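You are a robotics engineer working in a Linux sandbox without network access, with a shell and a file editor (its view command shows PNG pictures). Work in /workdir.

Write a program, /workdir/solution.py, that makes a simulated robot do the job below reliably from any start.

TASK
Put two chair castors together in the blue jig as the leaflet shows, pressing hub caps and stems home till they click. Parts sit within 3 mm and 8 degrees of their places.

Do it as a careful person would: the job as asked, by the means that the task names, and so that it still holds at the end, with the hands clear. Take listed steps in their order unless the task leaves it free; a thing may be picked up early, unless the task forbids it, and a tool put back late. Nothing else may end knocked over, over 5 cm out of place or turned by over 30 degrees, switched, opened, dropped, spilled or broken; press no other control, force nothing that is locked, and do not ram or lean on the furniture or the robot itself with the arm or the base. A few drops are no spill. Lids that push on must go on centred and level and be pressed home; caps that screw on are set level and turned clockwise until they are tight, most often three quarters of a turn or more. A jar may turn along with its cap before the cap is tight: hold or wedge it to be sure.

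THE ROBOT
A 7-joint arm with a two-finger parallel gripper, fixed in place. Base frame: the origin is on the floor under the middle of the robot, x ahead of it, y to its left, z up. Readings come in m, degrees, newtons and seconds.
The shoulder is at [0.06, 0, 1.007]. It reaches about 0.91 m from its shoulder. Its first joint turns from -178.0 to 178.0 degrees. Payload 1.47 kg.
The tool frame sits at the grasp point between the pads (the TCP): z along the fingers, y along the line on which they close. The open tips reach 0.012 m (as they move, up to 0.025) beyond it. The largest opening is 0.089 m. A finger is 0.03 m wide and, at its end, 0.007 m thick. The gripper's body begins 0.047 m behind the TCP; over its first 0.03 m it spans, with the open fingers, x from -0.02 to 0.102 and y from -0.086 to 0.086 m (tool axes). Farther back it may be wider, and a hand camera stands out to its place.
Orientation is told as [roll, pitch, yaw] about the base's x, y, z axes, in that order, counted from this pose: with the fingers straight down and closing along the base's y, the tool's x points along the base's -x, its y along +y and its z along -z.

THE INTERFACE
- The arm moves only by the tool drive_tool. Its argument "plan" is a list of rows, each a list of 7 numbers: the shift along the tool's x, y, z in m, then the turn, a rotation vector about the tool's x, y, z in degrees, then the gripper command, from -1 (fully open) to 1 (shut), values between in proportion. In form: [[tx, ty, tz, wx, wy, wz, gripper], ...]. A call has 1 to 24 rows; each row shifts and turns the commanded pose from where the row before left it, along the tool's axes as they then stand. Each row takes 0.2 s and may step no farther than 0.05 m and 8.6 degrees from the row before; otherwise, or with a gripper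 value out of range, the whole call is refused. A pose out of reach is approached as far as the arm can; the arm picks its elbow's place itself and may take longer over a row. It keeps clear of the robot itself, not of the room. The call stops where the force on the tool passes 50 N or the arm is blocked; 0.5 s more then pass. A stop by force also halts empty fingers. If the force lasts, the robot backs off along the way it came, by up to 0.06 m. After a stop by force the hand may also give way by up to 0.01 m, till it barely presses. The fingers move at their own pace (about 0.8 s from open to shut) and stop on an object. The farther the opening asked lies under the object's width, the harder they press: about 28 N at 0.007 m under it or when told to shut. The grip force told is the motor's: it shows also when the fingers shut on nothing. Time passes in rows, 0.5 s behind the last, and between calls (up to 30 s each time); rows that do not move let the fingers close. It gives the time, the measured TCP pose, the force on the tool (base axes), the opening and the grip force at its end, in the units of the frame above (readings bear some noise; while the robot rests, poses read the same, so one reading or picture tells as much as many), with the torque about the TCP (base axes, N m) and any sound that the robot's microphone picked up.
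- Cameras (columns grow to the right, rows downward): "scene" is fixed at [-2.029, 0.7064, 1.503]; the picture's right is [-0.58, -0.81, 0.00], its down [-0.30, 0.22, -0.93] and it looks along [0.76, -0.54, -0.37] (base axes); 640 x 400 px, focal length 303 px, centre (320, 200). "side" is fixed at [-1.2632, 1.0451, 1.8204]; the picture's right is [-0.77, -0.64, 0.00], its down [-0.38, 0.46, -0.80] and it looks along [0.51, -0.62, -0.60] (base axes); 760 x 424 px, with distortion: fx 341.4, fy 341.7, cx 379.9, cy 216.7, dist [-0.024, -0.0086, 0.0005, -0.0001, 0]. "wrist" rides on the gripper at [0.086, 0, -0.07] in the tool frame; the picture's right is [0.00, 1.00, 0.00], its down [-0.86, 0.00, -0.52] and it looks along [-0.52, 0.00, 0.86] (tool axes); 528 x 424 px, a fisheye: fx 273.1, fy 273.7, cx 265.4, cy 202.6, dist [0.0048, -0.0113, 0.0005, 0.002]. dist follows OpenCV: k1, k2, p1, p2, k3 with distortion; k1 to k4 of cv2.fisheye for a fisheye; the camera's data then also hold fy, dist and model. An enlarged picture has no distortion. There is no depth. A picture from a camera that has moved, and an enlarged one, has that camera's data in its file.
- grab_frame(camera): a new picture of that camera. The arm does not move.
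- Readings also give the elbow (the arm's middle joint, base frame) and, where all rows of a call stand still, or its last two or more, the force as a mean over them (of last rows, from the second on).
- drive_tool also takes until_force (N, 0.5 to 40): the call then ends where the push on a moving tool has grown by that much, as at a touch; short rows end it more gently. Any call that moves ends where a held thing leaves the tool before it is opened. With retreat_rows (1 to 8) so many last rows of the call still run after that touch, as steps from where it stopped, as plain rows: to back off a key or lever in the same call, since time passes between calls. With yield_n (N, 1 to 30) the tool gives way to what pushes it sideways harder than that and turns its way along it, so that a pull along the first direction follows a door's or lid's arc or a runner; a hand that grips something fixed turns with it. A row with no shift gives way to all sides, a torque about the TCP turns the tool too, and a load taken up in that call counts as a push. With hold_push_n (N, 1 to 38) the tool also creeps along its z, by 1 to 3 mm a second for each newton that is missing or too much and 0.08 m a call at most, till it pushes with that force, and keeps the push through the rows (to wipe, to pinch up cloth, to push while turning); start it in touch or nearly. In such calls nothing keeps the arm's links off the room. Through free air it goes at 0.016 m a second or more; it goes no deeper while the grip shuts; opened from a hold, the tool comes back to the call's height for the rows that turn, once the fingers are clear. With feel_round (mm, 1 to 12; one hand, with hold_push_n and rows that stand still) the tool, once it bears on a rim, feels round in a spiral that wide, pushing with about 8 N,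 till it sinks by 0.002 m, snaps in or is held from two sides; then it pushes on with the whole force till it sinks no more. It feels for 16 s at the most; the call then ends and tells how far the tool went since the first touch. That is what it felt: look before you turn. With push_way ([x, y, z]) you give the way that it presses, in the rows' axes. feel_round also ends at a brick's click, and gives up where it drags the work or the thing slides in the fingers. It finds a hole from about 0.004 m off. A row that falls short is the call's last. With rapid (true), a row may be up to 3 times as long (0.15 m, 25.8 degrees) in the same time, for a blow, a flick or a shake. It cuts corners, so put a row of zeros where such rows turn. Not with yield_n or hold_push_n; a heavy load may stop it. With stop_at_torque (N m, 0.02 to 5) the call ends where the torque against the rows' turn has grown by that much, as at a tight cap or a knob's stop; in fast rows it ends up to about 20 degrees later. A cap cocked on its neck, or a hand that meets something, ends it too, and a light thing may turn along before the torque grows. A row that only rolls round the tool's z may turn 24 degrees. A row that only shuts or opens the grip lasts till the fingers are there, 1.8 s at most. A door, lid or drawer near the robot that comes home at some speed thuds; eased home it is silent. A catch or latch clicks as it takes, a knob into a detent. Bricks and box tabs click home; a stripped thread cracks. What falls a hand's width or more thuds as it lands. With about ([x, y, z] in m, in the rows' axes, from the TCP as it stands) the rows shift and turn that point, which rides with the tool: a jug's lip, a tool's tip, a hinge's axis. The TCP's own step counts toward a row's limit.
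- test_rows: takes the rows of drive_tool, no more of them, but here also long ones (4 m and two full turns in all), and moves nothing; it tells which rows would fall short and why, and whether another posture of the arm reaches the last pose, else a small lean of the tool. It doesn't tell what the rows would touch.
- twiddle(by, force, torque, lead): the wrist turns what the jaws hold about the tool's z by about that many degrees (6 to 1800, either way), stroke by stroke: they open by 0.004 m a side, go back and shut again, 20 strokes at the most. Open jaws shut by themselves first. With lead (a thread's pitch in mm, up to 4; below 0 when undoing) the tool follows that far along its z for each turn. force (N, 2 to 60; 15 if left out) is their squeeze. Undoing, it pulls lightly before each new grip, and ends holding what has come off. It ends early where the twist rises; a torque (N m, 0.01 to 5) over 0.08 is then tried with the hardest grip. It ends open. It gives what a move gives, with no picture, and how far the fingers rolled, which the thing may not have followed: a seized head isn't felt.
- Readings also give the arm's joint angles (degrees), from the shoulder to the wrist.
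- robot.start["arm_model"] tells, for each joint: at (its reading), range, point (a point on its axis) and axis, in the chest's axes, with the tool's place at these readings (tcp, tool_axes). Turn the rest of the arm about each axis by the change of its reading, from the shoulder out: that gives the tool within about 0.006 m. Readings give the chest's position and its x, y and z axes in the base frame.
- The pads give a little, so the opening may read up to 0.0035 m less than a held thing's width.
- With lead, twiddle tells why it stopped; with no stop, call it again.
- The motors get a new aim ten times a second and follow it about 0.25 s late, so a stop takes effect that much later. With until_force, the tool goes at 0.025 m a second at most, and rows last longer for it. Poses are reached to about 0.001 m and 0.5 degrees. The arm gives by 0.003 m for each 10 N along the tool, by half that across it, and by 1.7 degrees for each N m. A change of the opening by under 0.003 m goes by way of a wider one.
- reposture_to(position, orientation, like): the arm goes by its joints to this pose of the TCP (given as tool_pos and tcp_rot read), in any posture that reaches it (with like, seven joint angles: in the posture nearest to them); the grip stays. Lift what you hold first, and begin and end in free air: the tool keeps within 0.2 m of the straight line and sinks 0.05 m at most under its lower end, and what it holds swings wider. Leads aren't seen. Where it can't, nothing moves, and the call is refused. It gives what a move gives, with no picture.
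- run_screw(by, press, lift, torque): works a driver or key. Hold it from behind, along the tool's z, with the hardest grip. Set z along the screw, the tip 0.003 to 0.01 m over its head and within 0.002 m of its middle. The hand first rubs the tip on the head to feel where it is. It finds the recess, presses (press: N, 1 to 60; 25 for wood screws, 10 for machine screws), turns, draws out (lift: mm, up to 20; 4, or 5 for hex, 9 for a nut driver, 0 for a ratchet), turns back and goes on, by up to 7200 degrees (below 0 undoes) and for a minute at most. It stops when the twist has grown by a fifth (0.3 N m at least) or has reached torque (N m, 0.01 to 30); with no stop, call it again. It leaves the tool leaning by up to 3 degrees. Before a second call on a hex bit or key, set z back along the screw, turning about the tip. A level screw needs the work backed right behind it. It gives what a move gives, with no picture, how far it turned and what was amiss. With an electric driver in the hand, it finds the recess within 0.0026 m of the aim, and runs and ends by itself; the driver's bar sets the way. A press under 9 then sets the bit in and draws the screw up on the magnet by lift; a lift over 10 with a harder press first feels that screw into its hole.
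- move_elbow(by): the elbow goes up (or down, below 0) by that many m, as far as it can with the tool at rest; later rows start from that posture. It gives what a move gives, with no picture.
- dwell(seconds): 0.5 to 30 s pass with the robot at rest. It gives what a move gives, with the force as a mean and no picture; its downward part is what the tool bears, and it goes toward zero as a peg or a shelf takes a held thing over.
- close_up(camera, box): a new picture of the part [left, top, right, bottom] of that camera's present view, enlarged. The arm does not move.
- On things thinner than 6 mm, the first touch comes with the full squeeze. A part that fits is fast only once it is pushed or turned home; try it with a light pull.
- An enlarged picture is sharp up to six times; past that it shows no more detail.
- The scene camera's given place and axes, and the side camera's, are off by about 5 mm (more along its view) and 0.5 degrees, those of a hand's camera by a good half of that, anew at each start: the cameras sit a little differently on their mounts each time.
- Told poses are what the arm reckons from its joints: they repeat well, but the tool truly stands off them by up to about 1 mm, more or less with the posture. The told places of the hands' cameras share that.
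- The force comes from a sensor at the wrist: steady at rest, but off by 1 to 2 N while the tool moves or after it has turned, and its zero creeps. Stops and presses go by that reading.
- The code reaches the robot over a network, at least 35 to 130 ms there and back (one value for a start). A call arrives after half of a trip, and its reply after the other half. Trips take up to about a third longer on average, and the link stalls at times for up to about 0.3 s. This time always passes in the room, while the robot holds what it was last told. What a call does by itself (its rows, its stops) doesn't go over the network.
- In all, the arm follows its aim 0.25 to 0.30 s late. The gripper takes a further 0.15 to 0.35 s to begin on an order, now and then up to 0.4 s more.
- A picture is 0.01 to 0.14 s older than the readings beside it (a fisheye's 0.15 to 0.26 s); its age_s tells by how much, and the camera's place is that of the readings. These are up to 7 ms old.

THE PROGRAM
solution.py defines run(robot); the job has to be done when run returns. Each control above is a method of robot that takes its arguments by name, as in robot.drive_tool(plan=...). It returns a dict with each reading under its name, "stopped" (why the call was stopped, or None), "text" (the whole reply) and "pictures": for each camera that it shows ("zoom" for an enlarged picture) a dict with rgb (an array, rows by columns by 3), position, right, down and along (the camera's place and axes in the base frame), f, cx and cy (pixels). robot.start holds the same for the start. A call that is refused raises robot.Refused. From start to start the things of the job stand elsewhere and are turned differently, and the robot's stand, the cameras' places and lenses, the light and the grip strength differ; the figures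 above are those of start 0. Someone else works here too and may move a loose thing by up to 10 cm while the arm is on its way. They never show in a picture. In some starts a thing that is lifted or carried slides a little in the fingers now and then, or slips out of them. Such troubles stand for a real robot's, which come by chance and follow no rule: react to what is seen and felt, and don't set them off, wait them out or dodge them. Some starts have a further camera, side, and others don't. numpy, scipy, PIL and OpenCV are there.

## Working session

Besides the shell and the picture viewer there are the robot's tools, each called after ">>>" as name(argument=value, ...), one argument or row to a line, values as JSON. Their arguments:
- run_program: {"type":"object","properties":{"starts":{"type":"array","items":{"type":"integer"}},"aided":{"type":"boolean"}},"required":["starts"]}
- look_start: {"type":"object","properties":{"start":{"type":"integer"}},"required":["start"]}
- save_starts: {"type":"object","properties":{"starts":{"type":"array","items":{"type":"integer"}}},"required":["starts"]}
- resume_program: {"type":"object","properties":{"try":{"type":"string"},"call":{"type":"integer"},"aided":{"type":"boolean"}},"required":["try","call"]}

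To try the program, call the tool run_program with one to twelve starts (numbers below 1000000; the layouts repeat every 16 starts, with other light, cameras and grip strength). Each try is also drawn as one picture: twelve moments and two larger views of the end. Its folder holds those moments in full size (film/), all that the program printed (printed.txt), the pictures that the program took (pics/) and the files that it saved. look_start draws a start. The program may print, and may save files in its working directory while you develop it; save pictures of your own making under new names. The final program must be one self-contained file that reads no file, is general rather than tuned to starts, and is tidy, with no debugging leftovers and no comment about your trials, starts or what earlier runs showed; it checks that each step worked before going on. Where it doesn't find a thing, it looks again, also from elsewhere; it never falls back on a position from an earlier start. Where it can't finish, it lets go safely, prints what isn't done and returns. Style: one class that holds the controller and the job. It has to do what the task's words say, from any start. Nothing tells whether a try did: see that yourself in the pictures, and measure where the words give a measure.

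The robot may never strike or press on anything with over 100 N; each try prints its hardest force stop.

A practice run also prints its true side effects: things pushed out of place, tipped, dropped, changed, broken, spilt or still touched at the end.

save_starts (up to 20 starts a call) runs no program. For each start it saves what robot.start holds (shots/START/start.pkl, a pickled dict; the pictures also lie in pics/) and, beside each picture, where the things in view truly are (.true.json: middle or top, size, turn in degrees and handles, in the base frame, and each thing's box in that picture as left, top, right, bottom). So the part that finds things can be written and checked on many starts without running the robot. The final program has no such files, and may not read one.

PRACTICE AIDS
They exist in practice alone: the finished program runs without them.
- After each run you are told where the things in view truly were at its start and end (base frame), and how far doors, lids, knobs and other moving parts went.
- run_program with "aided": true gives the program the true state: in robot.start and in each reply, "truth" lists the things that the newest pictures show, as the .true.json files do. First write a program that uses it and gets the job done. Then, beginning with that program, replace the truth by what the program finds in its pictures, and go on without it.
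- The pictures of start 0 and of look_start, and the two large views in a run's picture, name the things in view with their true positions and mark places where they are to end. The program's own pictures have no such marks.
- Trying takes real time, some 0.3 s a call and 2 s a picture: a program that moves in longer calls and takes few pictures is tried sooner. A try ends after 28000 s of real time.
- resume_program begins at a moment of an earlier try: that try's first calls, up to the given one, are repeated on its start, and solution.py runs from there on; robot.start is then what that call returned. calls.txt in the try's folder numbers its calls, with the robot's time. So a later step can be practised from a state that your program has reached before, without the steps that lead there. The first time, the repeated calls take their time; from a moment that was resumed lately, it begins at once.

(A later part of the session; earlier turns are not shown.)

```bash
cd /workdir && sed -n 1,420p src/main.py
```

```text
"""Puts two twin-wheel chair castors together in the blue jig.

Everything is found with the wrist camera, by fitting the edges of simple solid models to
enlarged pictures. Poses are 4x4 matrices in the base frame, lengths are in metres except
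in the model tables, and angles are in degrees.
"""
from contextlib import suppress
from itertools import product
from types import SimpleNamespace

import cv2
import numpy as np
from numpy.linalg import inv, norm
from scipy.spatial import KDTree
from scipy.spatial.transform import Rotation

MM = 0.001
X, Y, Z = np.eye(3)
DOWN = np.diag([-1.0, 1.0, -1.0])  # the tool's axes at roll, pitch and yaw zero


# ---------------------------------------------------------------- frames

def turn(vector):
    return Rotation.from_rotvec(np.asarray(vector, float), degrees=True).as_matrix()


def rotation_vector(axes):
    return Rotation.from_matrix(axes).as_rotvec(degrees=True)


def frame(origin=(0, 0, 0), axes=np.eye(3)):
    pose = np.eye(4)
    pose[:3, :3], pose[:3, 3] = axes, origin
    return pose


def shift(x=0.0, y=0.0, z=0.0):
    """A plain shift, given in mm."""
    return frame(np.array([x, y, z]) * MM)


def spin(axis, angle):
    return frame(axes=turn(axis * angle))


def carry(pose, points):
    return np.asarray(points) @ pose[:3, :3].T + pose[:3, 3]


def nudged(pose, step):
    """A pose shifted (mm) and turned about its own origin (degrees), both in base axes."""
    return frame(pose[:3, 3] + step[:3] * MM, turn(step[3:]) @ pose[:3, :3])


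def unit(vectors):
    return vectors / (norm(vectors, axis=-1, keepdims=True) + 1e-12)


def angle_between(a, b):
    return np.degrees(np.arccos(np.clip(unit(a) @ unit(b), -1, 1)))


def heading(vector):
    return np.degrees(np.arctan2(vector[1], vector[0]))


def tool_frame(position, angles):
    return frame(position, Rotation.from_euler("xyz", angles, degrees=True).as_matrix() @ DOWN)


def grid(reach, step, axes=(X, Y)):
    """Offsets on a square grid that reaches so far along two axes."""
    ticks = np.arange(-np.ceil(reach / step), np.ceil(reach / step) + 1) * step
    return (ticks[:, None, None] * axes[0] + ticks[:, None] * axes[1]).reshape(-1, 3)


# ---------------------------------------------------------------- solids (sizes in mm)

def box(low, high):
    low, high = np.array(low) * MM, np.array(high) * MM
    return SimpleNamespace(pose=frame((low + high) / 2), half=np.abs(high - low) / 2, profile=None)


def lathe(profile, pose=np.eye(4), arc=None):
    """Solid of revolution about z; profile lists the (radius, z) corners of its section."""
    profile = np.array(profile, float)
    low = np.array([-profile[:, 0].max(), profile[:, 1].min()]) - 1
    size = np.array([profile[:, 0].max(), profile[:, 1].max()]) + 1 - low
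    section = np.zeros(np.ceil(size[::-1] * 20).astype(int), np.uint8)
    for mirror in (1, -1):
        corners = np.round((profile * [mirror, 1] - low) * 20).astype(np.int32)
        cv2.fillPoly(section, [corners], 1)
    field = (cv2.distanceTransform(1 - section, cv2.DIST_L2, 5)
             - cv2.distanceTransform(section, cv2.DIST_L2, 5)) * MM / 20
    return SimpleNamespace(pose=pose, profile=profile * MM, field=field, low=low * MM,
                           arc=None if arc is None else np.radians(arc))


def ring(radius, pose):
    """A bare circle, for a rim or a seam that shows in pictures."""
    return lathe([(0, 0), (radius, 0), (0, 0.01)], pose)


def placed(solids, pose):
    return [SimpleNamespace(**{**vars(s), "pose": pose @ s.pose}) for s in solids]


def distance(solids, points):
    """Distance of points from a set of solids, below zero inside them."""
    nearest = np.full(points.shape[:-1], np.inf)
    for s in solids:
        p = (points - s.pose[:3, 3]) @ s.pose[:3, :3]
        if s.profile is None:
            q = np.abs(p) - s.half
            d = norm(np.maximum(q, 0), axis=-1) + np.minimum(q.max(-1), 0)
        else:
            r = np.hypot(p[..., 0], p[..., 1])
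            cell = (np.stack([r, p[..., 2]], -1) - s.low) * 20 / MM
            index = np.clip(np.round(cell), 0, np.array(s.field.shape[::-1]) - 1)
            d = s.field[index[..., 1].astype(int), index[..., 0].astype(int)]
            d = d + norm(cell - index, axis=-1) * MM / 20
            if s.arc is not None:
                beyond = np.abs(np.arctan2(p[..., 1], p[..., 0]) - s.arc.mean()) - np.ptp(s.arc) / 2
                d = np.where(beyond > 0, np.hypot(np.maximum(d, 0), r * beyond), d)
        nearest = np.minimum(nearest, d)
    return nearest


def edges_of(solid, eye, spacing):
    """Points and tangents on a solid's creases and on its outline as seen from eye."""
    lines, points, tangents = [], [], []
    if solid.profile is None:
        for k in range(3):
            for a, b in ((1, 1), (1, -1), (-1, 1), (-1, -1)):
                lines.append([np.roll([end, a, b], k) * solid.half for end in (-1, 1)])
    else:
        eye = carry(inv(solid.pose), eye)
        first, last = (-np.pi, np.pi) if solid.arc is None else solid.arc
        for (r, z), (r2, z2) in zip(solid.profile, np.roll(solid.profile, -1, 0)):
            if r > 0:
                n = max(8, int(r * (last - first) / spacing))
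                a = first + (np.arange(n) + 0.5) / n * (last - first)
                points.append(np.column_stack([r * np.cos(a), r * np.sin(a), np.full(n, z)]))
                tangents.append(np.column_stack([-np.sin(a), np.cos(a), np.zeros(n)]))
            if min(r, r2) > 0 and abs(z2 - z) > 2 * spacing:
                angles = [] if solid.arc is None else list(solid.arc)
                ratio = (r + (eye[2] - z) * (r2 - r) / (z2 - z)) / (np.hypot(*eye[:2]) + 1e-9)
                if abs(ratio) < 1 and z2 > z:
                    both = np.arctan2(eye[1], eye[0]) + np.array([-1, 1]) * np.arccos(ratio)
                    angles += [a for a in (both + np.pi) % (2 * np.pi) - np.pi if first <= a <= last]
                lines += [[np.array([q * np.cos(a), q * np.sin(a), h]) for q, h in ((r, z), (r2, z2))]
                          for a in angles]
    for a, b in lines:
        n = int(norm(b - a) / spacing)
        points.append(a + (b - a) * ((np.arange(n) + 0.5) / max(n, 1))[:, None])
        tangents.append(np.tile(unit(b - a), (n, 1)))
    return carry(solid.pose, np.vstack(points)), np.vstack(tangents) @ solid.pose[:3, :3].T


def visible_edges(solids, eye, spacing, screens=()):
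    """The edge points of solids that neither they nor the screens hide from eye."""
    points, tangents = (np.vstack(a) for a in zip(*(edges_of(s, eye, spacing) for s in solids)))
    for blockers, steps, depth in ((solids, np.r_[0, np.geomspace(0.4, 70, 40)], -0.12),
                                   (screens, np.arange(1, 90, 2), 0)):
        rays = points[:, None] + unit(eye - points)[:, None] * steps[:, None] * MM
        seen = distance(blockers, rays).min(1, initial=np.inf) > depth * MM
        points, tangents = points[seen], tangents[seen]
    return points, tangents


# ---------------------------------------------------------------- pictures

def make_view(picture, pose):
    """A picture with its lens and its camera's pose (x right, y down, z along the view)."""
    return SimpleNamespace(
        rgb=picture.get("rgb"), pose=pose, maps={}, mask=1.0,
        focal=np.array([picture["f"], picture.get("fy", picture["f"])]),
        centre=np.array([picture["cx"], picture["cy"]]) - 0.5,
        fisheye=picture["dist"] if picture.get("model") == "fisheye" else None)


def project(view, points):
    p = (np.asarray(points) - view.pose[:3, 3]) @ view.pose[:3, :3]
    if view.fisheye is None:
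        return p[..., :2] / np.maximum(p[..., 2:], 1e-3) * view.focal + view.centre
    r = np.hypot(p[..., 0], p[..., 1]) + 1e-12
    angle = np.arctan2(r, p[..., 2])
    bent = angle * np.polyval([*view.fisheye[::-1], 1], angle ** 2)
    return p[..., :2] * (bent / r)[..., None] * view.focal + view.centre


def in_picture(view, pixels, margin=0):
    return ((pixels > margin) & (pixels < np.array(view.rgb.shape[1::-1]) - 1 - margin)).all(-1)


def pixel_size(view, point):
    return (point - view.pose[:3, 3]) @ view.pose[:3, 2] / view.focal[0]


def sample(image, pixels):
    """Interpolated values of an image at any array of pixels, zero outside it."""
    flat = pixels.reshape(-1, 2)
    padded = np.zeros((len(flat) // 1024 + 1, 1024, 2), np.float32)
    padded.reshape(-1, 2)[:len(flat)] = flat
    values = cv2.remap(image, padded, None, cv2.INTER_LINEAR)
    return values.reshape(-1, *image.shape[2:])[:len(flat)].reshape(pixels.shape[:-1] + image.shape[2:])


def log_colour(view, blur):
    """Brightness, redness and blueness of each pixel, on a log scale."""
    image = np.log(cv2.GaussianBlur(view.rgb.astype(np.float32), (0, 0), blur) + 12)
    grey = image.mean(-1, keepdims=True)
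    return np.dstack([grey, (image - grey)[..., ::2]])


def edge_maps(view, blur):
    """Colour gradients, their noise level, and edge directions as doubled angles."""
    if blur not in view.maps:
        image = log_colour(view, blur)
        gx, gy = (cv2.Sobel(image, cv2.CV_32F, *d, ksize=1) / 2 for d in ((1, 0), (0, 1)))
        noise = max(np.median(np.sqrt((gx * gx + gy * gy).sum(-1))), 0.002 / blur)
        gx, gy = gx * view.mask, gy * view.mask
        xx, yy, xy = (gx * gx).sum(-1), (gy * gy).sum(-1), (gx * gy).sum(-1)
        ways = np.dstack([xx - yy, 2 * xy]) / (xx + yy + (3 * noise) ** 2)[..., None]
        view.maps[blur] = SimpleNamespace(gx=gx, gy=gy, noise=noise, ways=ways.astype(np.float32))
    return view.maps[blur]


def normals_at(view, points, tangents):
    pixels = project(view, points)
    along = unit(project(view, points + tangents * 0.1 * MM) - pixels)
    return pixels, np.stack([-along[..., 1], along[..., 0]], -1)


def edge_score(view, points, tangents, shifts, blur):
    """For each shift of the model edges, how well the picture's edges lie along them (-1 to 1)."""
    middle = points + shifts.mean(0)
    dx, dy = (project(view, middle + tangents * 0.1 * MM) - project(view, middle)).T
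    lengths = np.hypot(dx, dy) + 1e-9
    doubled = np.float32([dy ** 2 - dx ** 2, -2 * dx * dy] / lengths / (lengths.sum() + 1e-9)).T
    x, y, z = (np.add.outer(np.float32(shifts @ axis), np.float32((points - view.pose[:3, 3]) @ axis))
               for axis in view.pose[:3, :3].T * np.r_[view.focal, 1][:, None])
    pixels = np.dstack([x / z + np.float32(view.centre[0]), y / z + np.float32(view.centre[1])])
    return sample(edge_maps(view, blur).ways, pixels).reshape(len(shifts), -1) @ doubled.ravel()


def nearest_edges(view, points, tangents, reach):
    """Across each model edge point, the picture's edge: its pixel, normal and weight."""
    maps = edge_maps(view, 1.0)
    pixels, normals = normals_at(view, points, tangents)
    steps = np.arange(-reach - 0.5, reach + 0.6, 0.5)
    strip = pixels[:, None] + normals[:, None] * steps[:, None]
    slope = 0
    for aside in (-1.5, 0, 1.5):
        at = strip + (normals[:, ::-1] * [aside, -aside])[:, None]
        slope = slope + sample(maps.gx, at) * normals[:, None, :1] + sample(maps.gy, at) * normals[:, None, 1:]
    strength = norm(slope, axis=-1) / 3 / maps.noise
    left, mid, right = strength[:, :-2], strength[:, 1:-1], strength[:, 2:]
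    merit = np.sqrt(mid) * np.exp(-(steps[1:-1] / reach) ** 2) * ((mid > left) & (mid >= right))
    best = np.arange(len(points)), merit.argmax(1)
    left, mid, right = left[best], mid[best], right[best]
    offset = steps[1:-1][best[1]] + np.clip((left - right) / (left - 2 * mid + right - 1e-9), -1, 1) / 4
    weight = np.clip((mid - 1.5) / 3, 0, 1) * (merit[best] > 0) * in_picture(view, pixels, reach + 3)
    return pixels + normals * offset[:, None], normals, weight


def model_edges(view, solids, pose, screens=(), spacing=None):
    """A model's edges that show in a view, in the model's own frame."""
    back = inv(pose)
    spacing = spacing or max(0.6 * MM, 4 * pixel_size(view, pose[:3, 3]))
    points, tangents = visible_edges(solids, carry(back, view.pose[:3, 3]), spacing, placed(screens, back))
    shown = in_picture(view, project(view, carry(pose, points)))
    return points[shown], tangents[shown]


def search(view, solids, poses, reach, screens=(), axes=(X, Y)):
    """The best match of a model, at one of several poses shifted up to reach along two axes."""
    size = pixel_size(view, poses[0][:3, 3])
    step = max(size * 1.5, reach / 20)
    blur = round(max(1.0, 0.7 * step / size), 1)
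    shifts, best = grid(reach, step, axes), (-np.inf, None)
    for pose in poses:
        points, tangents = model_edges(view, solids, pose, screens, max(1.5 * MM, 5 * size))
        scores = edge_score(view, carry(pose, points), tangents @ pose[:3, :3].T, shifts, blur)
        if scores.max() > best[0]:
            best = (scores.max(), frame(shifts[scores.argmax()]) @ pose)
    return best[1]


def fit_edges(terms, slack, reaches=(6, 4, 2.5, 2), step=None):
    """Fits models to pictures. A term is (view, solids, screens, place), where place turns the
    unknowns into the model's pose; slack tells how far each unknown may be from zero.

    Returns the unknowns and, for each term, the share of its edges that the picture bears out."""
    slack = np.maximum(np.array(slack, float), 1e-3)
    step = np.zeros(len(slack)) if step is None else step
    edges = [model_edges(view, solids, place(step), screens) for view, solids, screens, place in terms]

    def misses(step):
        return [((project(view, carry(place(step), points)) - pixels) * normals).sum(1)
                for (view, _, _, place), (points, _), (pixels, normals, _) in zip(terms, edges, found)]

    for reach in reaches:
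        found = [nearest_edges(view, carry(place(step), points), tangents @ place(step)[:3, :3].T, reach)
                 for (view, _, _, place), (points, tangents) in zip(terms, edges)]
        weight = np.concatenate([f[2] for f in found])
        miss = np.concatenate(misses(step))
        slopes = np.column_stack([(np.concatenate(misses(step + d)) - miss) / 0.01
                                  for d in np.eye(len(step)) * 0.01])
        for _ in range(5):
            w = 0.1 * weight / (1 + (miss / (0.3 * reach)) ** 2) ** 2
            change = -np.linalg.solve(slopes.T * w @ slopes + np.diag(slack ** -2),
                                      slopes.T @ (w * miss) + step / slack ** 2)
            step, miss = step + change, miss + slopes @ change
    return step, [np.sum(f[2] * (np.abs(m) < 1.2)) / max(len(m), 30) for f, m in zip(found, misses(step))]


def refine(view, solids, pose, slack, screens=(), reaches=(6, 4, 2.5, 2)):
    """A model's pose fitted to one picture, and how well it fits (0 to 1)."""
    step, (quality,) = fit_edges([(view, solids, screens, lambda s: nudged(pose, s))], slack, reaches)
    return nudged(pose, step), quality


# ---------------------------------------------------------------- the hand

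OPEN = 89  # the widest opening, in mm
HAND_PATCH = np.s_[-30:, 200:330]  # where the hand's own grey shows in a wide view


def finger_tip(gap):
    """How far the finger tips stand beyond the TCP at an opening (both in mm)."""
    return np.sqrt(55 ** 2 - (gap / 2 - 9) ** 2) - 30


def pad_face(gap, side):
    end = finger_tip(gap) - 1.45
    return [box((-14.6, side * gap / 2, end - 37.25), (14.6, side * (gap / 2 + 0.01), end))]


def fingers(gap):
    tip = finger_tip(gap)
    return [box((-half, side * gap / 2, tip - top), (half, side * (gap / 2 + thick), tip - end))
            for side in (-1, 1)
            for half, thick, end, top in ((15, 7, 0, 12), (16, 12, 12, 36), (17, 22, 36, 75))]


PALM = [box((-20, -86, -77), (102, 86, -47)), box((-50, -60, -260), (105, 60, -77))]


def outline_points(solids, spacing=2):
    return np.vstack([np.empty((0, 3))] + [edges_of(solid, X, spacing * MM)[0] for solid in solids])


PALM_POINTS = np.vstack([outline_points(PALM, 12), grid(1, 0.2) * [0.061, 0.086, 0] + [0.041, 0, -0.047]])


def corners(boxes):
    return np.vstack([carry(b.pose, np.array(list(product((-1, 1), repeat=3))) * b.half) for b in boxes])


def grip_command(gap):
    """The gripper command for an opening in mm; zero asks for the full squeeze."""
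    return float(np.clip((44.4 - gap) / 44.6, -1, 1)) if gap else 1.0


# ---------------------------------------------------------------- the jig and the parts
# The jig's origin is the middle of its top; x runs along it and y from the posts to the backstops.

JIG_HEIGHT, BOARD_HEIGHT = 16, 12
CELL = 4 * MM  # of the map of what stands round the jig
STATIONS = [shift(-70, 10), shift(50, 10)]
STATION = [box((-12, 28.5, 0), (11, 39.8, 36)), box((2, -55.5, 0), (7.5, -48, 25)),
           box((30, -55.5, 0), (35.5, -48, 25)), ring(11.9, np.eye(4))]
MARKS = [*[ring(4, shift(x, y, 1.3)) for x in (-113, 113) for y in (-51, 51)],
         *[solid for station in STATIONS for solid in placed(STATION, station)]]
JIG = [box((-121.6, -60, -JIG_HEIGHT), (121.6, 60, 0)), *MARKS]
JIG_POINTS = np.vstack([outline_points(JIG), grid(0.06, 0.003) * [2, 1, 1]])

ALONG_Y = spin(X, -90)
SOCKET = shift(19.1, 0, 5.5) @ ALONG_Y
AXLE = [lathe([(0, 0), (10.2, 0), (11, 0.8), (11, 4), (4, 4), (4, 56.6), (2.8, 57.8), (0, 57.8)])]
WHEEL = [lathe([(4.25, 0), (26, 0), (27.5, 1.5), (27.5, 16.5), (26, 18), (23, 18), (21, 16), (14, 16),
                (12, 18), (5.3, 18), (4.25, 17)])]
BODY = [lathe([(4.25, 0), (21, 0), (21, 5.8), (5.2, 5.8), (4.25, 4.8)]),
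        lathe([(29, -8), (32.1, -8), (32.1, 18.8), (29, 18.8)], arc=(-40, 40)),
        lathe([(6.8, -57.8), (10.4, -57.8), (10.4, -30), (7.7, -27.2), (0, -27.2), (0, -38),
               (5.25, -38), (5.25, -56.4)], SOCKET),
        box((8.9, -28, 0.3), (28.9, 0, 5.5))]
DISC = [lathe([(4.25, 0), (15, 0), (15, 5), (5.3, 5), (4.25, 4)])]
CAP = [lathe([(5.3, 0), (11, 0), (11, 10.4), (9.5, 12), (0, 12), (0, 10), (4.2, 10), (4.2, 1.1)])]
STEM = [lathe([(0, -28), (4, -28), (5.55, -26.4), (5.55, -22.5), (5.55, -19.9), (5.55, -2.7), (8.1, -2.7),
               (8.1, 0), (5, 0), (5, 16.7), (3.8, 17.9), (0, 17.9)], ALONG_Y)]


# ---------------------------------------------------------------- the kinds of part

def sphere(count):
    """Directions spread evenly all round."""
    z, angle = np.linspace(-1, 1, count), np.arange(count) * np.pi * (3 - np.sqrt(5))
    return np.column_stack([np.sqrt(1 - z ** 2) * np.cos(angle), np.sqrt(1 - z ** 2) * np.sin(angle), z])


UPS = KDTree(sphere(4000))


def unrest(heights):
    """For each of the UPS, how far from upright a part is with that side up, and is once it has toppled from there.

    heights tells for each how high the part's centre of mass then stands."""
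    near = UPS.query(UPS.data, 25)[1]
    rest = near[np.arange(UPS.n), heights[near].argmin(1)]
    for _ in range(6):
        rest = rest[rest]
    tilts = angle_between(UPS.data, Z)
    return tilts + tilts[rest][near].mean(1) / 2


def make_kind(name, solids, middle, probes, height, tumbles, grips, width, handles,
              rests=(), not_up=(0, 0, 0), tint=(0, 0, 0, 0), spread=(2, 0.18, 0.18, 1), axes=(2,), two_sided=False,
```

```bash
cd /workdir && sed -n 420,960p src/main.py
```

```text
              rests=(), not_up=(0, 0, 0), tint=(0, 0, 0, 0), spread=(2, 0.18, 0.18, 1), axes=(2,), two_sided=False,
              shiny=False, stand=()):
    """A kind of part, upright in its own frame (the stem lies along y). Sizes are in mm.

    middle: its centre of mass; probes: points in it that show its tint
    height: how far over the table it is laid out; tumbles: the turns about x and y that it may lie in otherwise
    rests: the likeliest of such turns, which are searched more finely
    grips: where the finger tips may meet it to fit it, the surest first; width: the opening there
    handles: where it can be taken to turn it over: a frame, the width there, and the steps to try about its z
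    not_up: the side that must not be up as it is let go, since it would then fall on a finger
    tint, spread: its brightness, redness, blueness and greenness against the hand's grey, and how far each may be off
    axes: those of its axes whose direction matters; two_sided: whether it fits either way up
    shiny: whether highlights blur its outline; stand: the pegs or rests that it is laid out on
    """
    kind = SimpleNamespace(
        name=name, solids=solids, points=outline_points(solids), stand=outline_points(stand),
        middle=np.array(middle) * MM, probes=np.array(probes) * MM, tint=np.array(tint), spread=np.array(spread),
        axes=list(axes), round=axes == (2,), two_sided=two_sided, shiny=shiny,
        grips=[shift(*grip) for grip in grips], width=width, handles=handles)
    kind.levels = np.array([0, BOARD_HEIGHT * MM, JIG_HEIGHT * MM, lowest(kind, shift(z=height))])
    kind.heights = ((kind.middle - kind.points) @ UPS.data.T).max(0)
    kind.unrest = unrest(kind.heights) + 100 * (UPS.data @ not_up > 0.7)
    kind.laid_out = [(shift(z=height), 360 if kind.round else 10)]
    kind.tumbled = [(frame(-Z * lowest(kind, pose)) @ pose, 360 if kind.round and x % 180 == 0 else yaw_step)
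                    for turns, yaw_step in ((tumbles, 12), (rests, 4)) for x, y in turns
                    for pose in [spin(X, x) @ spin(Y, y)]]
    return kind


def lowest(kind, pose):
    return carry(pose, kind.points)[:, 2].min()


def turned(kind, pose, other):
    """The angle between two poses of a part, leaving out turns that make no difference to it."""
    return max(angle_between(pose[:3, k], other[:3, k]) for k in kind.axes)


def hand_on(kind, pose, grip, yaw, tilt):
    """The tool pose that grips a part for fitting. A tilted hand takes it near the pads' lower corner."""
    across = np.clip(0.6 * tilt, -9, 9)
    rise = (15 - abs(across)) * np.sin(np.radians(abs(tilt)))
    return (pose @ grip @ shift(z=rise) @ spin(Z, yaw) @ spin(Y, tilt) @ frame(axes=DOWN)
            @ shift(across, 0, -finger_tip(kind.width)))


def cross(radius, z):
    return [(radius, 0, z), (-radius, 0, z), (0, radius, z), (0, -radius, z)]


def tipped(first, last):
    return [(x, 0) for x in range(first, last + 1, 15)]


KINDS = {kind.name: kind for kind in (
    make_kind("axle", AXLE, middle=(0, 0, 20), probes=cross(8, 3), height=0, tumbles=tipped(0, 120) + [(97, 0)],
              grips=[(0, 0, 26)], width=8, handles=[(shift(z=z), 8, 15) for z in (22, 31, 40, 49)], shiny=True),
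    make_kind("wheel", WHEEL, middle=(0, 0, 9), probes=cross(17, 14), height=0, tumbles=tipped(0, 90),
              grips=[(0, 0, 4), (0, 0, 8)], width=55, handles=[(shift(z=z), 55, 15) for z in (9, 13)],
              two_sided=True),
    make_kind("body", BODY, middle=(14, -17, 4), probes=[*cross(13, 4), (19, -25, 4), (19, -45, 6)], height=22.5,
              tumbles=[*product(range(-60, 61, 20), range(-170, 171, 20)), (-90, 0), (90, 0)],
              rests=[(2, -12), (0, -163), (2, 90)], not_up=X,
              grips=[(5.5, 0, -6), (5.5, 0, 0.8), (5.5, 0, 2.2)], width=53,
              handles=[(shift(y=-40) @ SOCKET, 21, 15), (shift(y=-50) @ SOCKET, 21, 15), (shift(z=3), 42, 15),
                       *[(shift(x, 0, z) @ spin(Z, 90), width, 180)
                         for x, z, width in ((5.5, 3, 53), (28.5, 14, 7.5), (28.5, -4, 7.5))]],
              tint=(-1.5, 0, 0, 0), spread=(1.25, 0.2, 0.2, 1), axes=(0, 2),
              stand=[ring(15, np.eye(4)), ring(4, shift(z=7)), box((10, -52, -10), (28, -34, -4))]),
    make_kind("disc", DISC, middle=(0, 0, 2.5), probes=cross(10, 3), height=20, tumbles=tipped(0, 90),
              grips=[(0, 0, -5), (0, 0, 0.8)], width=30, handles=[(shift(z=2.5), 30, 15)],
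              tint=(-0.3, 0.6, -0.5, 0), spread=(1, 0.3, 0.35, 1), two_sided=True,
              stand=[box((-6, -6, -8), (6, 6, 3))]),
    make_kind("cap", CAP, middle=(0, 0, 6), probes=cross(7, 7), height=0, tumbles=tipped(0, 180),
              grips=[(0, 0, 1.2)], width=22, handles=[(shift(z=5.5), 22, 15)],
              tint=(-0.2, 0.15, -0.42, 0.25), spread=(1, 0.17, 0.3, 0.18)),
    make_kind("stem", STEM, middle=(0, -5, 0), probes=[(0, y, 0) for y in (-5, -15, 5, 13)], height=28,
              tumbles=tipped(-90, 90), grips=[(0, -37, -9), (0, -30, -4.5)], width=11,
              handles=[(shift(y=y) @ ALONG_Y, 11, 15) for y in (-20, 13)], axes=(1,), shiny=True,
              stand=[box((-12, -22, -16), (12, -13, 4)), box((-12, 9, -16), (12, 17, 4))]))}

# The leaflet's steps: the part, its seat in a station, the height that the finger tips must stay over,
# and how far the part travels in its pocket, down the axle or into the socket.
LEAFLET = [("axle", shift(z=-4), 0, 4), ("wheel", shift(), 0, 54), ("body", shift(z=18), 18, 36),
           ("disc", shift(z=24), 24, 30), ("wheel", shift(z=29), 37, 25), ("cap", shift(z=47), 47, 7),
           ("stem", shift(19.1, -57.8, 23.5), 0, 18)]
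MOST_TRIES = 12  # at one step


def make_step(jig, station, name, seat, floor, depth):
    """One part's place in one castor. It goes in against the direction out."""
    out = -jig[:3, 1] if name == "stem" else Z
    return SimpleNamespace(
        kind=KINDS[name], pose=jig @ STATIONS[station] @ seat, station=station, floor=floor, depth=depth,
        out=out, across=np.array([jig[:3, 0], np.cross(out, jig[:3, 0])]), sideways=name == "stem",
        clicks=name in ("cap", "stem"), tries=0, ups=[], done=False)


# ---------------------------------------------------------------- seeing parts
# A part is anything with a kind and a pose.

def middle_of(part):
    return carry(part.pose, part.kind.middle)


def apart(one, other):
    return norm((middle_of(one) - middle_of(other))[:2])


def clash(one, other):
    """Whether two sightings are too close to both be true."""
    return min(apart(one, other), norm((one.pose - other.pose)[:2, 3])) < 0.024


def on_level(view, pixels, height):
    """Where the rays through pixels of an enlarged picture meet a level plane."""
    rays = np.concatenate([(pixels - view.centre) / view.focal, np.ones_like(pixels[..., :1])], -1)
    rays = rays @ view.pose[:3, :3].T
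    return view.pose[:3, 3] + rays * (height - view.pose[2, 3]) / np.minimum(rays[..., 2:], -0.2)


def stands_out(view, solids, pose):
    """The share of a model's border that is clearly lighter in a picture than the model itself."""
    inside, light = np.zeros(view.rgb.shape[:2], np.uint8), log_colour(view, 1.0)[..., 0]
    for solid in solids:
        cv2.fillConvexPoly(inside, cv2.convexHull(np.int32(project(view, carry(pose, outline_points([solid]))))), 1)
    border = cv2.dilate(inside, np.ones((9, 9))) > cv2.dilate(inside, np.ones((5, 5)))
    return np.mean(light[border] > np.median(light[inside > 0]) + 0.3) if border.any() else 0


def likeness(view, kind, pose, blur=1.0, screens=()):
    """How well a picture shows a part at a pose, from 0 to 1.

    A body should be darker than what is round it, a stem show its brass ring, and a cap its bore at the right end."""
    eye = carry(inv(pose), view.pose[:3, 3])
    points, tangents = visible_edges(kind.solids, eye, 1.5 * MM, placed(screens, inv(pose)))
    score = edge_score(view, carry(pose, points), tangents @ pose[:3, :3].T, np.zeros((1, 3)), blur)[0]
    if kind.name == "body":
        score += 0.7 * max(stands_out(view, kind.solids, pose) - 0.5, 0)
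    if kind.name == "stem":
        round_it = np.array([turn(Y * a) @ unit(eye * [1, 0, 1]) for a in range(-50, 51, 25)]) * 5.5
        bands = carry(pose, (round_it + np.array([-25, -21.2, -16])[:, None, None] * Y) * MM)
        yellow = (sample(log_colour(view, 1.0), project(view, bands)) @ [0, 1, -1]).mean(1)
        score += np.clip(yellow @ [-0.5, 1, -0.5], 0, 0.4) - 0.15
    if kind.name == "cap" and abs(unit(eye)[2]) > 0.35:
        end = np.array([*cross(8, 0), *cross(2.5, 0)]) + Z * 12 * (eye[2] > 0)
        rim, middle = sample(log_colour(view, 1.0), project(view, carry(pose, end * MM)))[:, 0].reshape(2, 4)
        score -= 0.3 * ((rim.mean() - middle.mean() > 0.2) == (eye[2] > 0))
    return score


def jiggle(views, kind, pose, screens, pace, steps=4):
    """The pose that best suits several pictures, on a grid of shifts (so many steps of pace mm) and small turns.

    This frees a fit that has caught on a part's highlight or its shadow."""
    shifts = (grid(steps, 1)[:, None] + np.arange(-steps, steps + 1)[:, None] * Z).reshape(-1, 3) * pace * MM
    edges = [(view, *model_edges(view, kind.solids, pose, screens, 1.5 * MM)) for view in views]
    guesses = [pose @ frame(kind.middle, turn(swing * pace)) @ frame(-kind.middle)
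               for swing in grid(4, 2, np.delete(np.eye(3), kind.axes[-1], 0))]
    scores = np.array([sum(edge_score(view, carry(guess, points), tangents @ guess[:3, :3].T, shifts, 1.5)
                           for view, points, tangents in edges) for guess in guesses])
    row, column = np.unravel_index(scores.argmax(), scores.shape)
    return frame(shifts[column]) @ guesses[row]


def rough_poses(view, kind, lies, floor, grey):
    """Poses, the likeliest first, at which a picture has the tint and about the edges of a part."""
    size = pixel_size(view, on_level(view, view.centre, floor))
    pace = max(2, round(1.8 * MM / size))
    blur = round(0.55 * pace, 1)
    colour = log_colour(view, 2.0) - grey
    colour = np.dstack([colour, -colour[..., 1:].sum(-1)])
    tinted = np.float32((np.abs(colour - kind.tint) < kind.spread).all(-1))
    edgy = cv2.GaussianBlur(norm(edge_maps(view, blur).ways, axis=-1), (0, 0), 7 * MM / size) > 0.1
    pixels = np.argwhere((tinted * edgy)[::pace, ::pace])[:, ::-1] * float(pace)
    cells = (pixels * size // 0.07) @ [1, 100]
    found = []
    for cell, (lie, yaw_step) in product(np.unique(cells), lies):
        spots = on_level(view, pixels[cells == cell], floor + carry(lie, kind.probes[0])[2])
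        outlines = {}
        for yaw in range(0, 360, yaw_step):
            pose = spin(Z, yaw) @ lie
            probes = carry(pose, kind.probes)
            origins = spots - probes[0]
            origins = origins[sample(tinted, project(view, origins[:, None] + probes)).min(1) > 0.5]
            if not len(origins):
                continue
            if yaw // 90 not in outlines:
                eye = carry(inv(pose), view.pose[:3, 3] - origins.mean(0))
                outlines[yaw // 90] = visible_edges(kind.solids, eye, 3 * MM)
            points, tangents = outlines[yaw // 90]
            edges = carry(pose, points), tangents @ pose[:3, :3].T
            rough = edge_score(view, *(e[::len(e) // 24 + 1] for e in edges), origins, blur)
            origins = origins[np.argsort(-rough)[:40]]
            scores = edge_score(view, *edges, origins, blur)
            while scores.max() > 0.22:
                best = origins[scores.argmax()]
                found.append((scores.max(), frame(best) @ pose))
                scores[norm(origins - best, axis=1) < 0.015] = 0
    return [pose for _, pose in sorted(found, key=lambda f: -f[0])[:600]]


def spot(view, kind, lies, floor, grey):
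    """The parts of a kind that an enlarged picture may show, each with its merit, the best first."""
    tried, parts, lean = [], [], 0 if lies is kind.laid_out else 5
    for pose in rough_poses(view, kind, lies, floor, grey):
        here = [other for other in tried if norm(carry(other - pose, kind.middle)) < 0.02]
        if len(tried) > 11 + 3 * lean or len(here) > 2 + lean or any(turned(kind, pose, other) < 25 for other in here):
            continue
        tried.append(pose)
        poses = [nudged(pose, np.r_[0, 0, 0, Z * yaw]) for yaw in ([0] if kind.round else [0, -lean, lean])]
        pose, quality = refine(view, kind.solids, search(view, kind.solids, poses, 5 * MM),
                               [3, 3, 6, lean, lean, 4], reaches=(5, 4, 3, 2, 2))
        parts.append(SimpleNamespace(kind=kind, pose=pose, merit=(likeness(view, kind, pose) + quality) / 2))
    return sorted(parts, key=lambda part: -part.merit)


def off_colour(view, table, grey):
    """Points on the boards, boxes and whatever else a picture shows to differ in colour from the table."""
    pixels = np.mgrid[:view.rgb.shape[1]:4, :view.rgb.shape[0]:4].reshape(2, -1).T * 1.0
    colour = sample(log_colour(view, 1.5), pixels) - grey
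    odd = (norm(colour[:, 1:], axis=1) > 0.17) | (colour[:, 0] > np.median(colour[:, 0]) + 0.5)
    wood = (np.abs(colour[odd, 1:] - [0.2, -0.22]) < 0.18).all(1)
    return on_level(view, pixels[odd], table + np.where(wood, BOARD_HEIGHT, 19)[:, None] * MM)


def changes(view, earlier, table, places):
    """A mask of where a picture differs from an earlier one from nearly the same spot, and round some places."""
    pixels = np.mgrid[:view.rgb.shape[1], :view.rgb.shape[0]].T * 1.0
    there = project(earlier, on_level(view, pixels, table + 0.01))
    now, before = log_colour(view, 1.5), sample(log_colour(earlier, 1.5), there)
    drift = cv2.medianBlur(np.uint8(np.clip((now - before)[::8, ::8] * 100 + 128, 0, 255)), 31)
    now -= (cv2.resize(np.float32(drift), now.shape[1::-1]) - 128) / 100
    near = np.ones((7, 7))
    excess = np.maximum(now - cv2.dilate(before, near), cv2.erode(before, near) - now)
    changed = ((excess > [0.08, 0.06, 0.06]).any(-1) & in_picture(earlier, there, 5)).astype(np.uint8)
    changed = cv2.dilate(cv2.morphologyEx(changed, cv2.MORPH_OPEN, np.ones((3, 3))), np.ones((21, 21)))
    for place in places:
        changed |= norm(pixels - project(view, place), axis=-1) * pixel_size(view, place) < 0.045
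    return np.float32(changed)[..., None]


# ---------------------------------------------------------------- the controller and the job

class Stuck(Exception):
    """A step that could not be done."""


class Dropped(Exception):
    """The part has left the fingers."""


class CastorJob:
    """Drives the arm, keeps track of the table, and works through the leaflet for both castors."""

    def __init__(self, robot):
        self.robot = robot
        self.command = grip_command(OPEN)  # what the gripper was last told
        self.grip = None  # how the part in the fingers is held
        self.home = False  # whether that part has clicked home
        self.jig = self.table = self.yaw = self.grey = None
< truncated lines 262-273 >
...s["position"], Rotation.from_matrix(told).as_matrix())
        model = robot.start["arm_model"]
        joints, hand_axis = np.array(model["point"]), np.array(model["axis"][6])
        chest = frame(robot.start["chest position"], np.array(robot.start["chest axes"]).T)
        self.shoulder = carry(chest, joints[1])
        self.upper_arm, self.forearm = norm(joints[3] - joints[1]), norm(joints[4] - joints[3])
        self.forearm_skew = angle_between(joints[4] - joints[3], np.array(model["axis"][4]))
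        hand = np.array(model["tcp"]) - joints[4]
        self.hand_length, self.wrist_offset = hand @ hand_axis, norm(np.cross(hand, hand_axis))

    # ------------------------------------------------------------ arm

    def note(self, reply):
        """Takes in the readings of a reply; raises Dropped if the fingers have lost their part."""
        self.reply = reply
        self.tool = tool_frame(reply["tool_pos"], reply["tcp_rot"])
        self.gap = reply["finger_gap"] / MM
        self.home |= "snap" in str(reply.get("heard"))
        if self.grip and self.gap < self.grip.width - 4:
            raise Dropped
        return reply

    def wrist_at(self, pose):
        """Where the wrist stands, seen from the shoulder, with the tool at a pose."""
        flange = pose[:3, 3] - pose[:3, 2] * self.hand_length - self.shoulder
        return flange - unit(flange - (flange @ pose[:3, 2]) * pose[:3, 2]) * self.wrist_offset

    def spare_reach(self, pose):
        """How much farther the arm could stretch with the tool at a pose."""
        return self.upper_arm + self.forearm - norm(self.wrist_at(pose))

    def wrist_bend(self, pose):
        """About how far the hand is bent in from the forearm's line. Below zero the wrist may flip over."""
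        wrist = self.wrist_at(pose)
        cosine = (self.forearm ** 2 + wrist @ wrist - self.upper_arm ** 2) / (2 * self.forearm * norm(wrist))
        forearm = angle_between(wrist, -Z) - np.degrees(np.arccos(np.clip(cosine, -1, 1))) - self.forearm_skew
        return forearm - heading([-pose[2, 2], pose[:2, 2] @ unit(wrist[:2])])

    def coordinates(self, pose):
        """Position and angles of a tool pose, the yaw unwound as the last joint needs it."""
        angles = Rotation.from_matrix(pose[:3, :3] @ DOWN).as_euler("xyz", degrees=True)
        outward = heading(pose[:3, 3] - self.shoulder)
        angles[2] = outward - (outward - angles[2]) % 360
        return np.r_[pose[:3, 3], angles]

    def move(self, goal, speed=0.2, settle=0, **options):
        """Drives the tool straight to a pose, easing in and out."""
        start, end = self.coordinates(self.tool), self.coordinates(goal)
        need = max(norm(end[:3] - start[:3]) / (speed * 0.2), np.abs(end[3:] - start[3:]).sum() / 8)
        count = int(np.ceil(need)) + (2 if need > 1 else 0)
        paces = np.minimum(np.minimum(np.arange(count), np.arange(count)[::-1]) + 1, 3)
        while count and need * paces.max() > paces.sum():
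            paces = np.insert(paces, len(paces) // 2, paces.max())
        rows, last = [], self.tool
        for share in np.cumsum(paces) / paces.sum():
            step = inv(last) @ tool_frame(*np.split(start + share * (end - start), 2))
            way, swing = np.round(step[:3, 3], 3), np.round(rotation_vector(step[:3, :3]) * 2) / 2
            rows.append([*map(float, way), *map(float, swing), self.command])
            last = last @ frame(way, turn(swing))
        rows += [[0.0] * 6 + [self.command]] * settle
        if not np.any(np.array(rows).reshape(-1, 7)[:, :6]) and not settle:
            return self.reply
        for first in range(0, len(rows), 24):
            if self.note(self.robot.drive_tool(plan=rows[first:first + 24], **options))["stopped"]:
                break
        return self.reply

    def raise_elbow(self):
        """Puts the elbow back on top, as it creeps sideways over many moves."""
        if abs(self.reply["joint angles"][2]) > 25:
            self.note(self.robot.move_elbow(by=0.3))

    def is_twisted(self):
        joints = self.reply["joint angles"]
        return abs(joints[2]) > 50 or abs(joints[4]) > 90

    def untwist(self):
        """Brings the arm back to its usual posture, high over the near side of the table."""
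        outward = heading(self.jig[:3, 3] - self.shoulder)
        position = np.r_[(self.shoulder + turn(Z * outward) @ X * 0.42)[:2], self.table + 0.36]
        self.travel(tool_frame(position, (0, 0, outward - 180)))
        with suppress(self.robot.Refused):
            self.note(self.robot.reposture_to(position=position.tolist(), orientation=[0, 0, float(outward - 180)],
                                              like=[float(outward), 0, 0, 110, 0, 70, 0]))

    # ------------------------------------------------------------ camera

    def wide_view(self):
        return make_view(self.robot.grab_frame(camera="wrist")["pictures"]["wrist"],
                         self.tool @ self.mount)

    def zoom(self, point, radius):
        """An enlarged picture of what lies within radius of a point."""
        lens = make_view(self.lens, self.tool @ self.mount)
        size = np.array(lens.rgb.shape[1::-1])
        half = np.clip(lens.focal[0] * np.arctan(radius / norm(point - lens.pose[:3, 3])),
                       size[0] / 12, size[1] / 2)
        middle = np.clip(project(lens, point), half, size - half)
        reply = self.robot.close_up(camera="wrist", box=[int(x) for x in (*(middle - half), *(middle + half))])
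        return make_view(reply["pictures"]["zoom"], self.tool @ self.mount)

    def vantage(self, point, distance, yaw, above_middle=18):
        """A tool pose from which the camera sees a point clear of the fingers, leaning if it must."""
        sight = self.mount[:3, :3] @ turn(X * above_middle) @ Z
        for lean in range(0, 60, 5):
            axes = turn(unit(np.cross(point - self.shoulder, Z)) * lean) @ turn(Z * yaw) @ DOWN
            pose = frame(point - axes @ (sight * distance + self.mount[:3, 3]), axes)
            if self.spare_reach(pose) > 0.025:
                break
        return pose

    # ------------------------------------------------------------ the jig

    def sight_jig(self, view):
        """The pose that the jig would have if it were the largest blue patch in a wide view."""
        colour = log_colour(view, 1.0)
        blueness = colour[..., 2] - colour[..., 1]
        blue = (blueness > np.median(blueness[HAND_PATCH]) + 0.27).astype(np.float32)
        rays = grid(1.6, 0.008) - Z
        seen = sample(blue, project(view, view.pose[:3, 3] + rays)) > 0.5
        seen &= rays @ view.pose[:3, 2] > 0.45 * norm(rays, axis=1)
        mask = seen.reshape(int(np.sqrt(len(rays))), -1).astype(np.uint8)
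        count, labels, stats, _ = cv2.connectedComponentsWithStats(
            cv2.morphologyEx(mask, cv2.MORPH_OPEN, np.ones((11, 11))))
        if count < 2:
            return None
        patch = rays[labels.ravel() == 1 + stats[1:, cv2.CC_STAT_AREA].argmax(), :2]
        middle, sides, yaw = cv2.minAreaRect(patch.astype(np.float32))
        origin = view.pose[:3, 3] + np.r_[middle, -1] * 2 * JIG[0].half[0] / (max(sides) + 0.008)
        pose = frame(origin, turn(Z * (yaw + 90 * (sides[1] > sides[0]))))
        return pose if pose[:3, 1] @ (origin - self.shoulder) > 0 else pose @ spin(Z, 180)

    def match_jig(self, view, pose, reach):
        poses = [frame(pose[:3, 3] + unit(pose[:3, 3] - view.pose[:3, 3]) * deeper, pose[:3, :3]) @ spin(Z, yaw)
                 for deeper in (-reach, 0, reach) for yaw in (-1.5, 0, 1.5)]
        return refine(view, JIG, search(view, JIG, poses, reach), [9, 9, 9, 0, 0, 3], reaches=(10, 6, 4, 2.5, 2))

    def find_jig(self):
        """Comes over the jig at the height that the arm started from, looking round if need be."""
        height = self.tool[2, 3]
        sweeps = [frame(self.shoulder) @ spin(Z, a) @ frame(-self.shoulder) @ self.tool for a in (-35, 35, -70, 70)]
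        for attempt in range(10):
            view = self.wide_view()
            pose = self.sight_jig(view)
            if pose is None or attempt % 3 == 2:
                self.move(sweeps[attempt % 4], settle=2)
                continue
            if attempt:
                self.jig, quality = self.match_jig(self.zoom(pose[:3, 3], 0.15), pose, 0.012)
                if quality > 0.45:
                    return
            ray = pose[:3, 3] - view.pose[:3, 3]
            goal = self.vantage(view.pose[:3, 3] + ray * min(1, 0.36 / -ray[2]), min(-ray[2], 0.36),
                                heading(pose[:3, 0]) - 90)
            goal[2, 3] = height
            self.move(goal, settle=2)
        raise Stuck("the jig was not found")

    def calibrate(self):
        """Finds how the camera really sits, from the finger pads and from the jig seen from three sides."""
        self.yaw = heading(self.jig[:3, 0]) - 90
        self.raise_elbow()
        views = []
        for along, aside, span in ((-0.12, -45, 0.25), (0.12, 45, 0.25), (0, 0, 0.19)):
            self.move(self.vantage(carry(self.jig, X * along), span, self.yaw + aside), settle=2)
            views += [self.zoom(carry(self.jig, X * x), 0.075) for x in (-0.065, 0.065)]

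        def term(view, solids, pose=None):
            """The first six unknowns move the camera on its mount, the last six move the jig."""
            def place(step):
                camera = view.pose @ nudged(np.eye(4), step[:6])
                return view.pose @ inv(camera) @ (nudged(self.jig, step[6:]) if pose is None else pose)
            return view, solids, (), place

        shifts = (grid(6 * MM, 0.4 * MM)[:, None] + np.arange(-6, 6.1, 0.4)[:, None] * Z * MM).reshape(-1, 3)
        pads, scores = [], 0
        for pad in (pad_face(self.gap, side) for side in (-1, 1)):
            view = self.zoom(carry(self.tool, pad[0].pose[:3, 3]), 0.03)
            points, tangents = model_edges(view, pad, self.tool, spacing=4 * MM)
            scores += edge_score(view, carry(self.tool, points), tangents @ self.tool[:3, :3].T, shifts, 2.0)
            pads.append(term(view, pad, self.tool))
        slack = [3, 3, 3, 0.3, 0.3, 0.3, 9, 9, 9, 0.05, 0.05, 1]
        step = np.r_[-shifts[scores.argmax()] @ view.pose[:3, :3] / MM, np.zeros(9)]
        step, _ = fit_edges(pads, slack, (6, 4, 3, 2), step)
        marks = [term(view, MARKS) for view in views]
        step[6:9] = np.median([(search(view, MARKS, [place(step)], 8 * MM) - place(step))[:3, 3]
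                               for view, _, _, place in marks], axis=0) / MM
        step, _ = fit_edges(pads + marks, slack, (10, 8, 6, 4, 3, 2, 2), step)
        self.mount, jig = self.mount @ nudged(np.eye(4), step[:6]), nudged(self.jig, step[6:])
        for view in views:
            view.pose = view.pose @ nudged(np.eye(4), step[:6])
        step, _ = fit_edges([(view, MARKS, (), lambda s: nudged(jig, s)) for view in views[-2:]],
                            [1, 1, 1, 0, 0, 0.1], (3, 2, 2))
        self.jig = nudged(jig, step)
        self.table = self.jig[2, 3] - JIG_HEIGHT * MM

    # ------------------------------------------------------------ finding the parts

    @property
    def fitted(self):
        return [step for step in self.steps if step.done]

    @property
    def due(self):
        return [step for step in self.steps if not step.done and step.station not in self.troubles]

    def screens(self, but=None):
        """What may hide a part from the camera."""
        things = [(JIG[:1], shift(z=-4.5) @ self.jig), (fingers(self.gap), self.tool),
                  *[(STATION[:3], self.jig @ station) for station in STATIONS],
                  *[(step.kind.solids, step.pose) for step in self.fitted if step is not but]]
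        return [solid for solids, pose in things for solid in placed(solids, pose)]

    def loose(self, kind):
        return [part for part in self.parts if part.kind is kind]

    def needed(self, kind):
        return sum(step.kind is kind for step in self.due)

    def forget(self, part):
        self.parts = [other for other in self.parts if other is not part]

    def look_down(self, point, distance, radius, aside=0):
        """An enlarged picture of a point from above; aside turns the hand toward the jig's middle."""
        self.command = grip_command(OPEN)
        yaw = self.yaw + np.copysign(aside, carry(inv(self.jig), point)[0])
        goal = self.hovering(self.vantage(point, distance, yaw, 0 if aside else 18))
        self.travel(goal, settle=3)
        if self.is_twisted():
            self.untwist()
            self.travel(goal, settle=3)
        return self.zoom(point, radius)

    def is_fitted(self, view, part):
        """Whether a sighting is only of a part that is in the jig already."""
        near = 0.012 / pixel_size(view, middle_of(part))
        return any(norm(project(view, middle_of(step)) - project(view, middle_of(part))) < near
                   for step in self.fitted if step.kind is part.kind)

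    def scan(self, point, distance, radius):
        """Looks down on a point of the table and renews what is known of the parts round it."""
        view = self.look_down(point, distance, radius)
        margin = 0.03 / pixel_size(view, point)
        self.parts = [part for part in self.parts if not in_picture(view, project(view, middle_of(part)), margin)
                      or likeness(view, part.kind, part.pose, 2.0) > 0.2]
        sightings = [part for kind in KINDS.values() if self.needed(kind)
                     for part in spot(view, kind, kind.laid_out, self.table, self.grey)
                     if part.merit > 0.55 and not self.is_fitted(view, part)]
        for new in sorted(sightings, key=lambda part: -part.merit):
            if all(part.merit < new.merit for part in self.parts if clash(part, new)):
                self.parts = [part for part in self.parts if not clash(part, new)] + [new]
        view.maps.clear()
        return view

    def survey(self):
        """Finds the parts round the jig, and what else lies between them."""
        for x, y in ((-0.1, 0.01), (-0.3, 0.01), (-0.3, -0.17), (-0.1, -0.17),
                     (0.1, -0.17), (0.3, -0.17), (0.3, 0.01), (0.1, 0.01)):
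            point = carry(self.jig, (x, y, -JIG_HEIGHT * MM))
            self.tiles.append((point, self.scan(point, 0.34, 0.14)))
        self.clutter = np.vstack([off_colour(view, self.table, self.grey) for _, view in self.tiles])
        spread = carry(inv(self.jig), [*carry(self.jig, corners(JIG[:1])), *map(middle_of, self.parts)])
        self.area = np.array([spread.min(0)[:2], spread.max(0)[:2]])
        self.stands = [SimpleNamespace(**vars(part)) for part in self.parts]

    def settled(self, kind, pose):
        """A pose tidied of what pictures cannot tell: the turn about a part's own axis, a slight tilt,
        and a slight miss of the surface that it must rest on."""
        if kind.two_sided and pose[2, 2] < 0:
```

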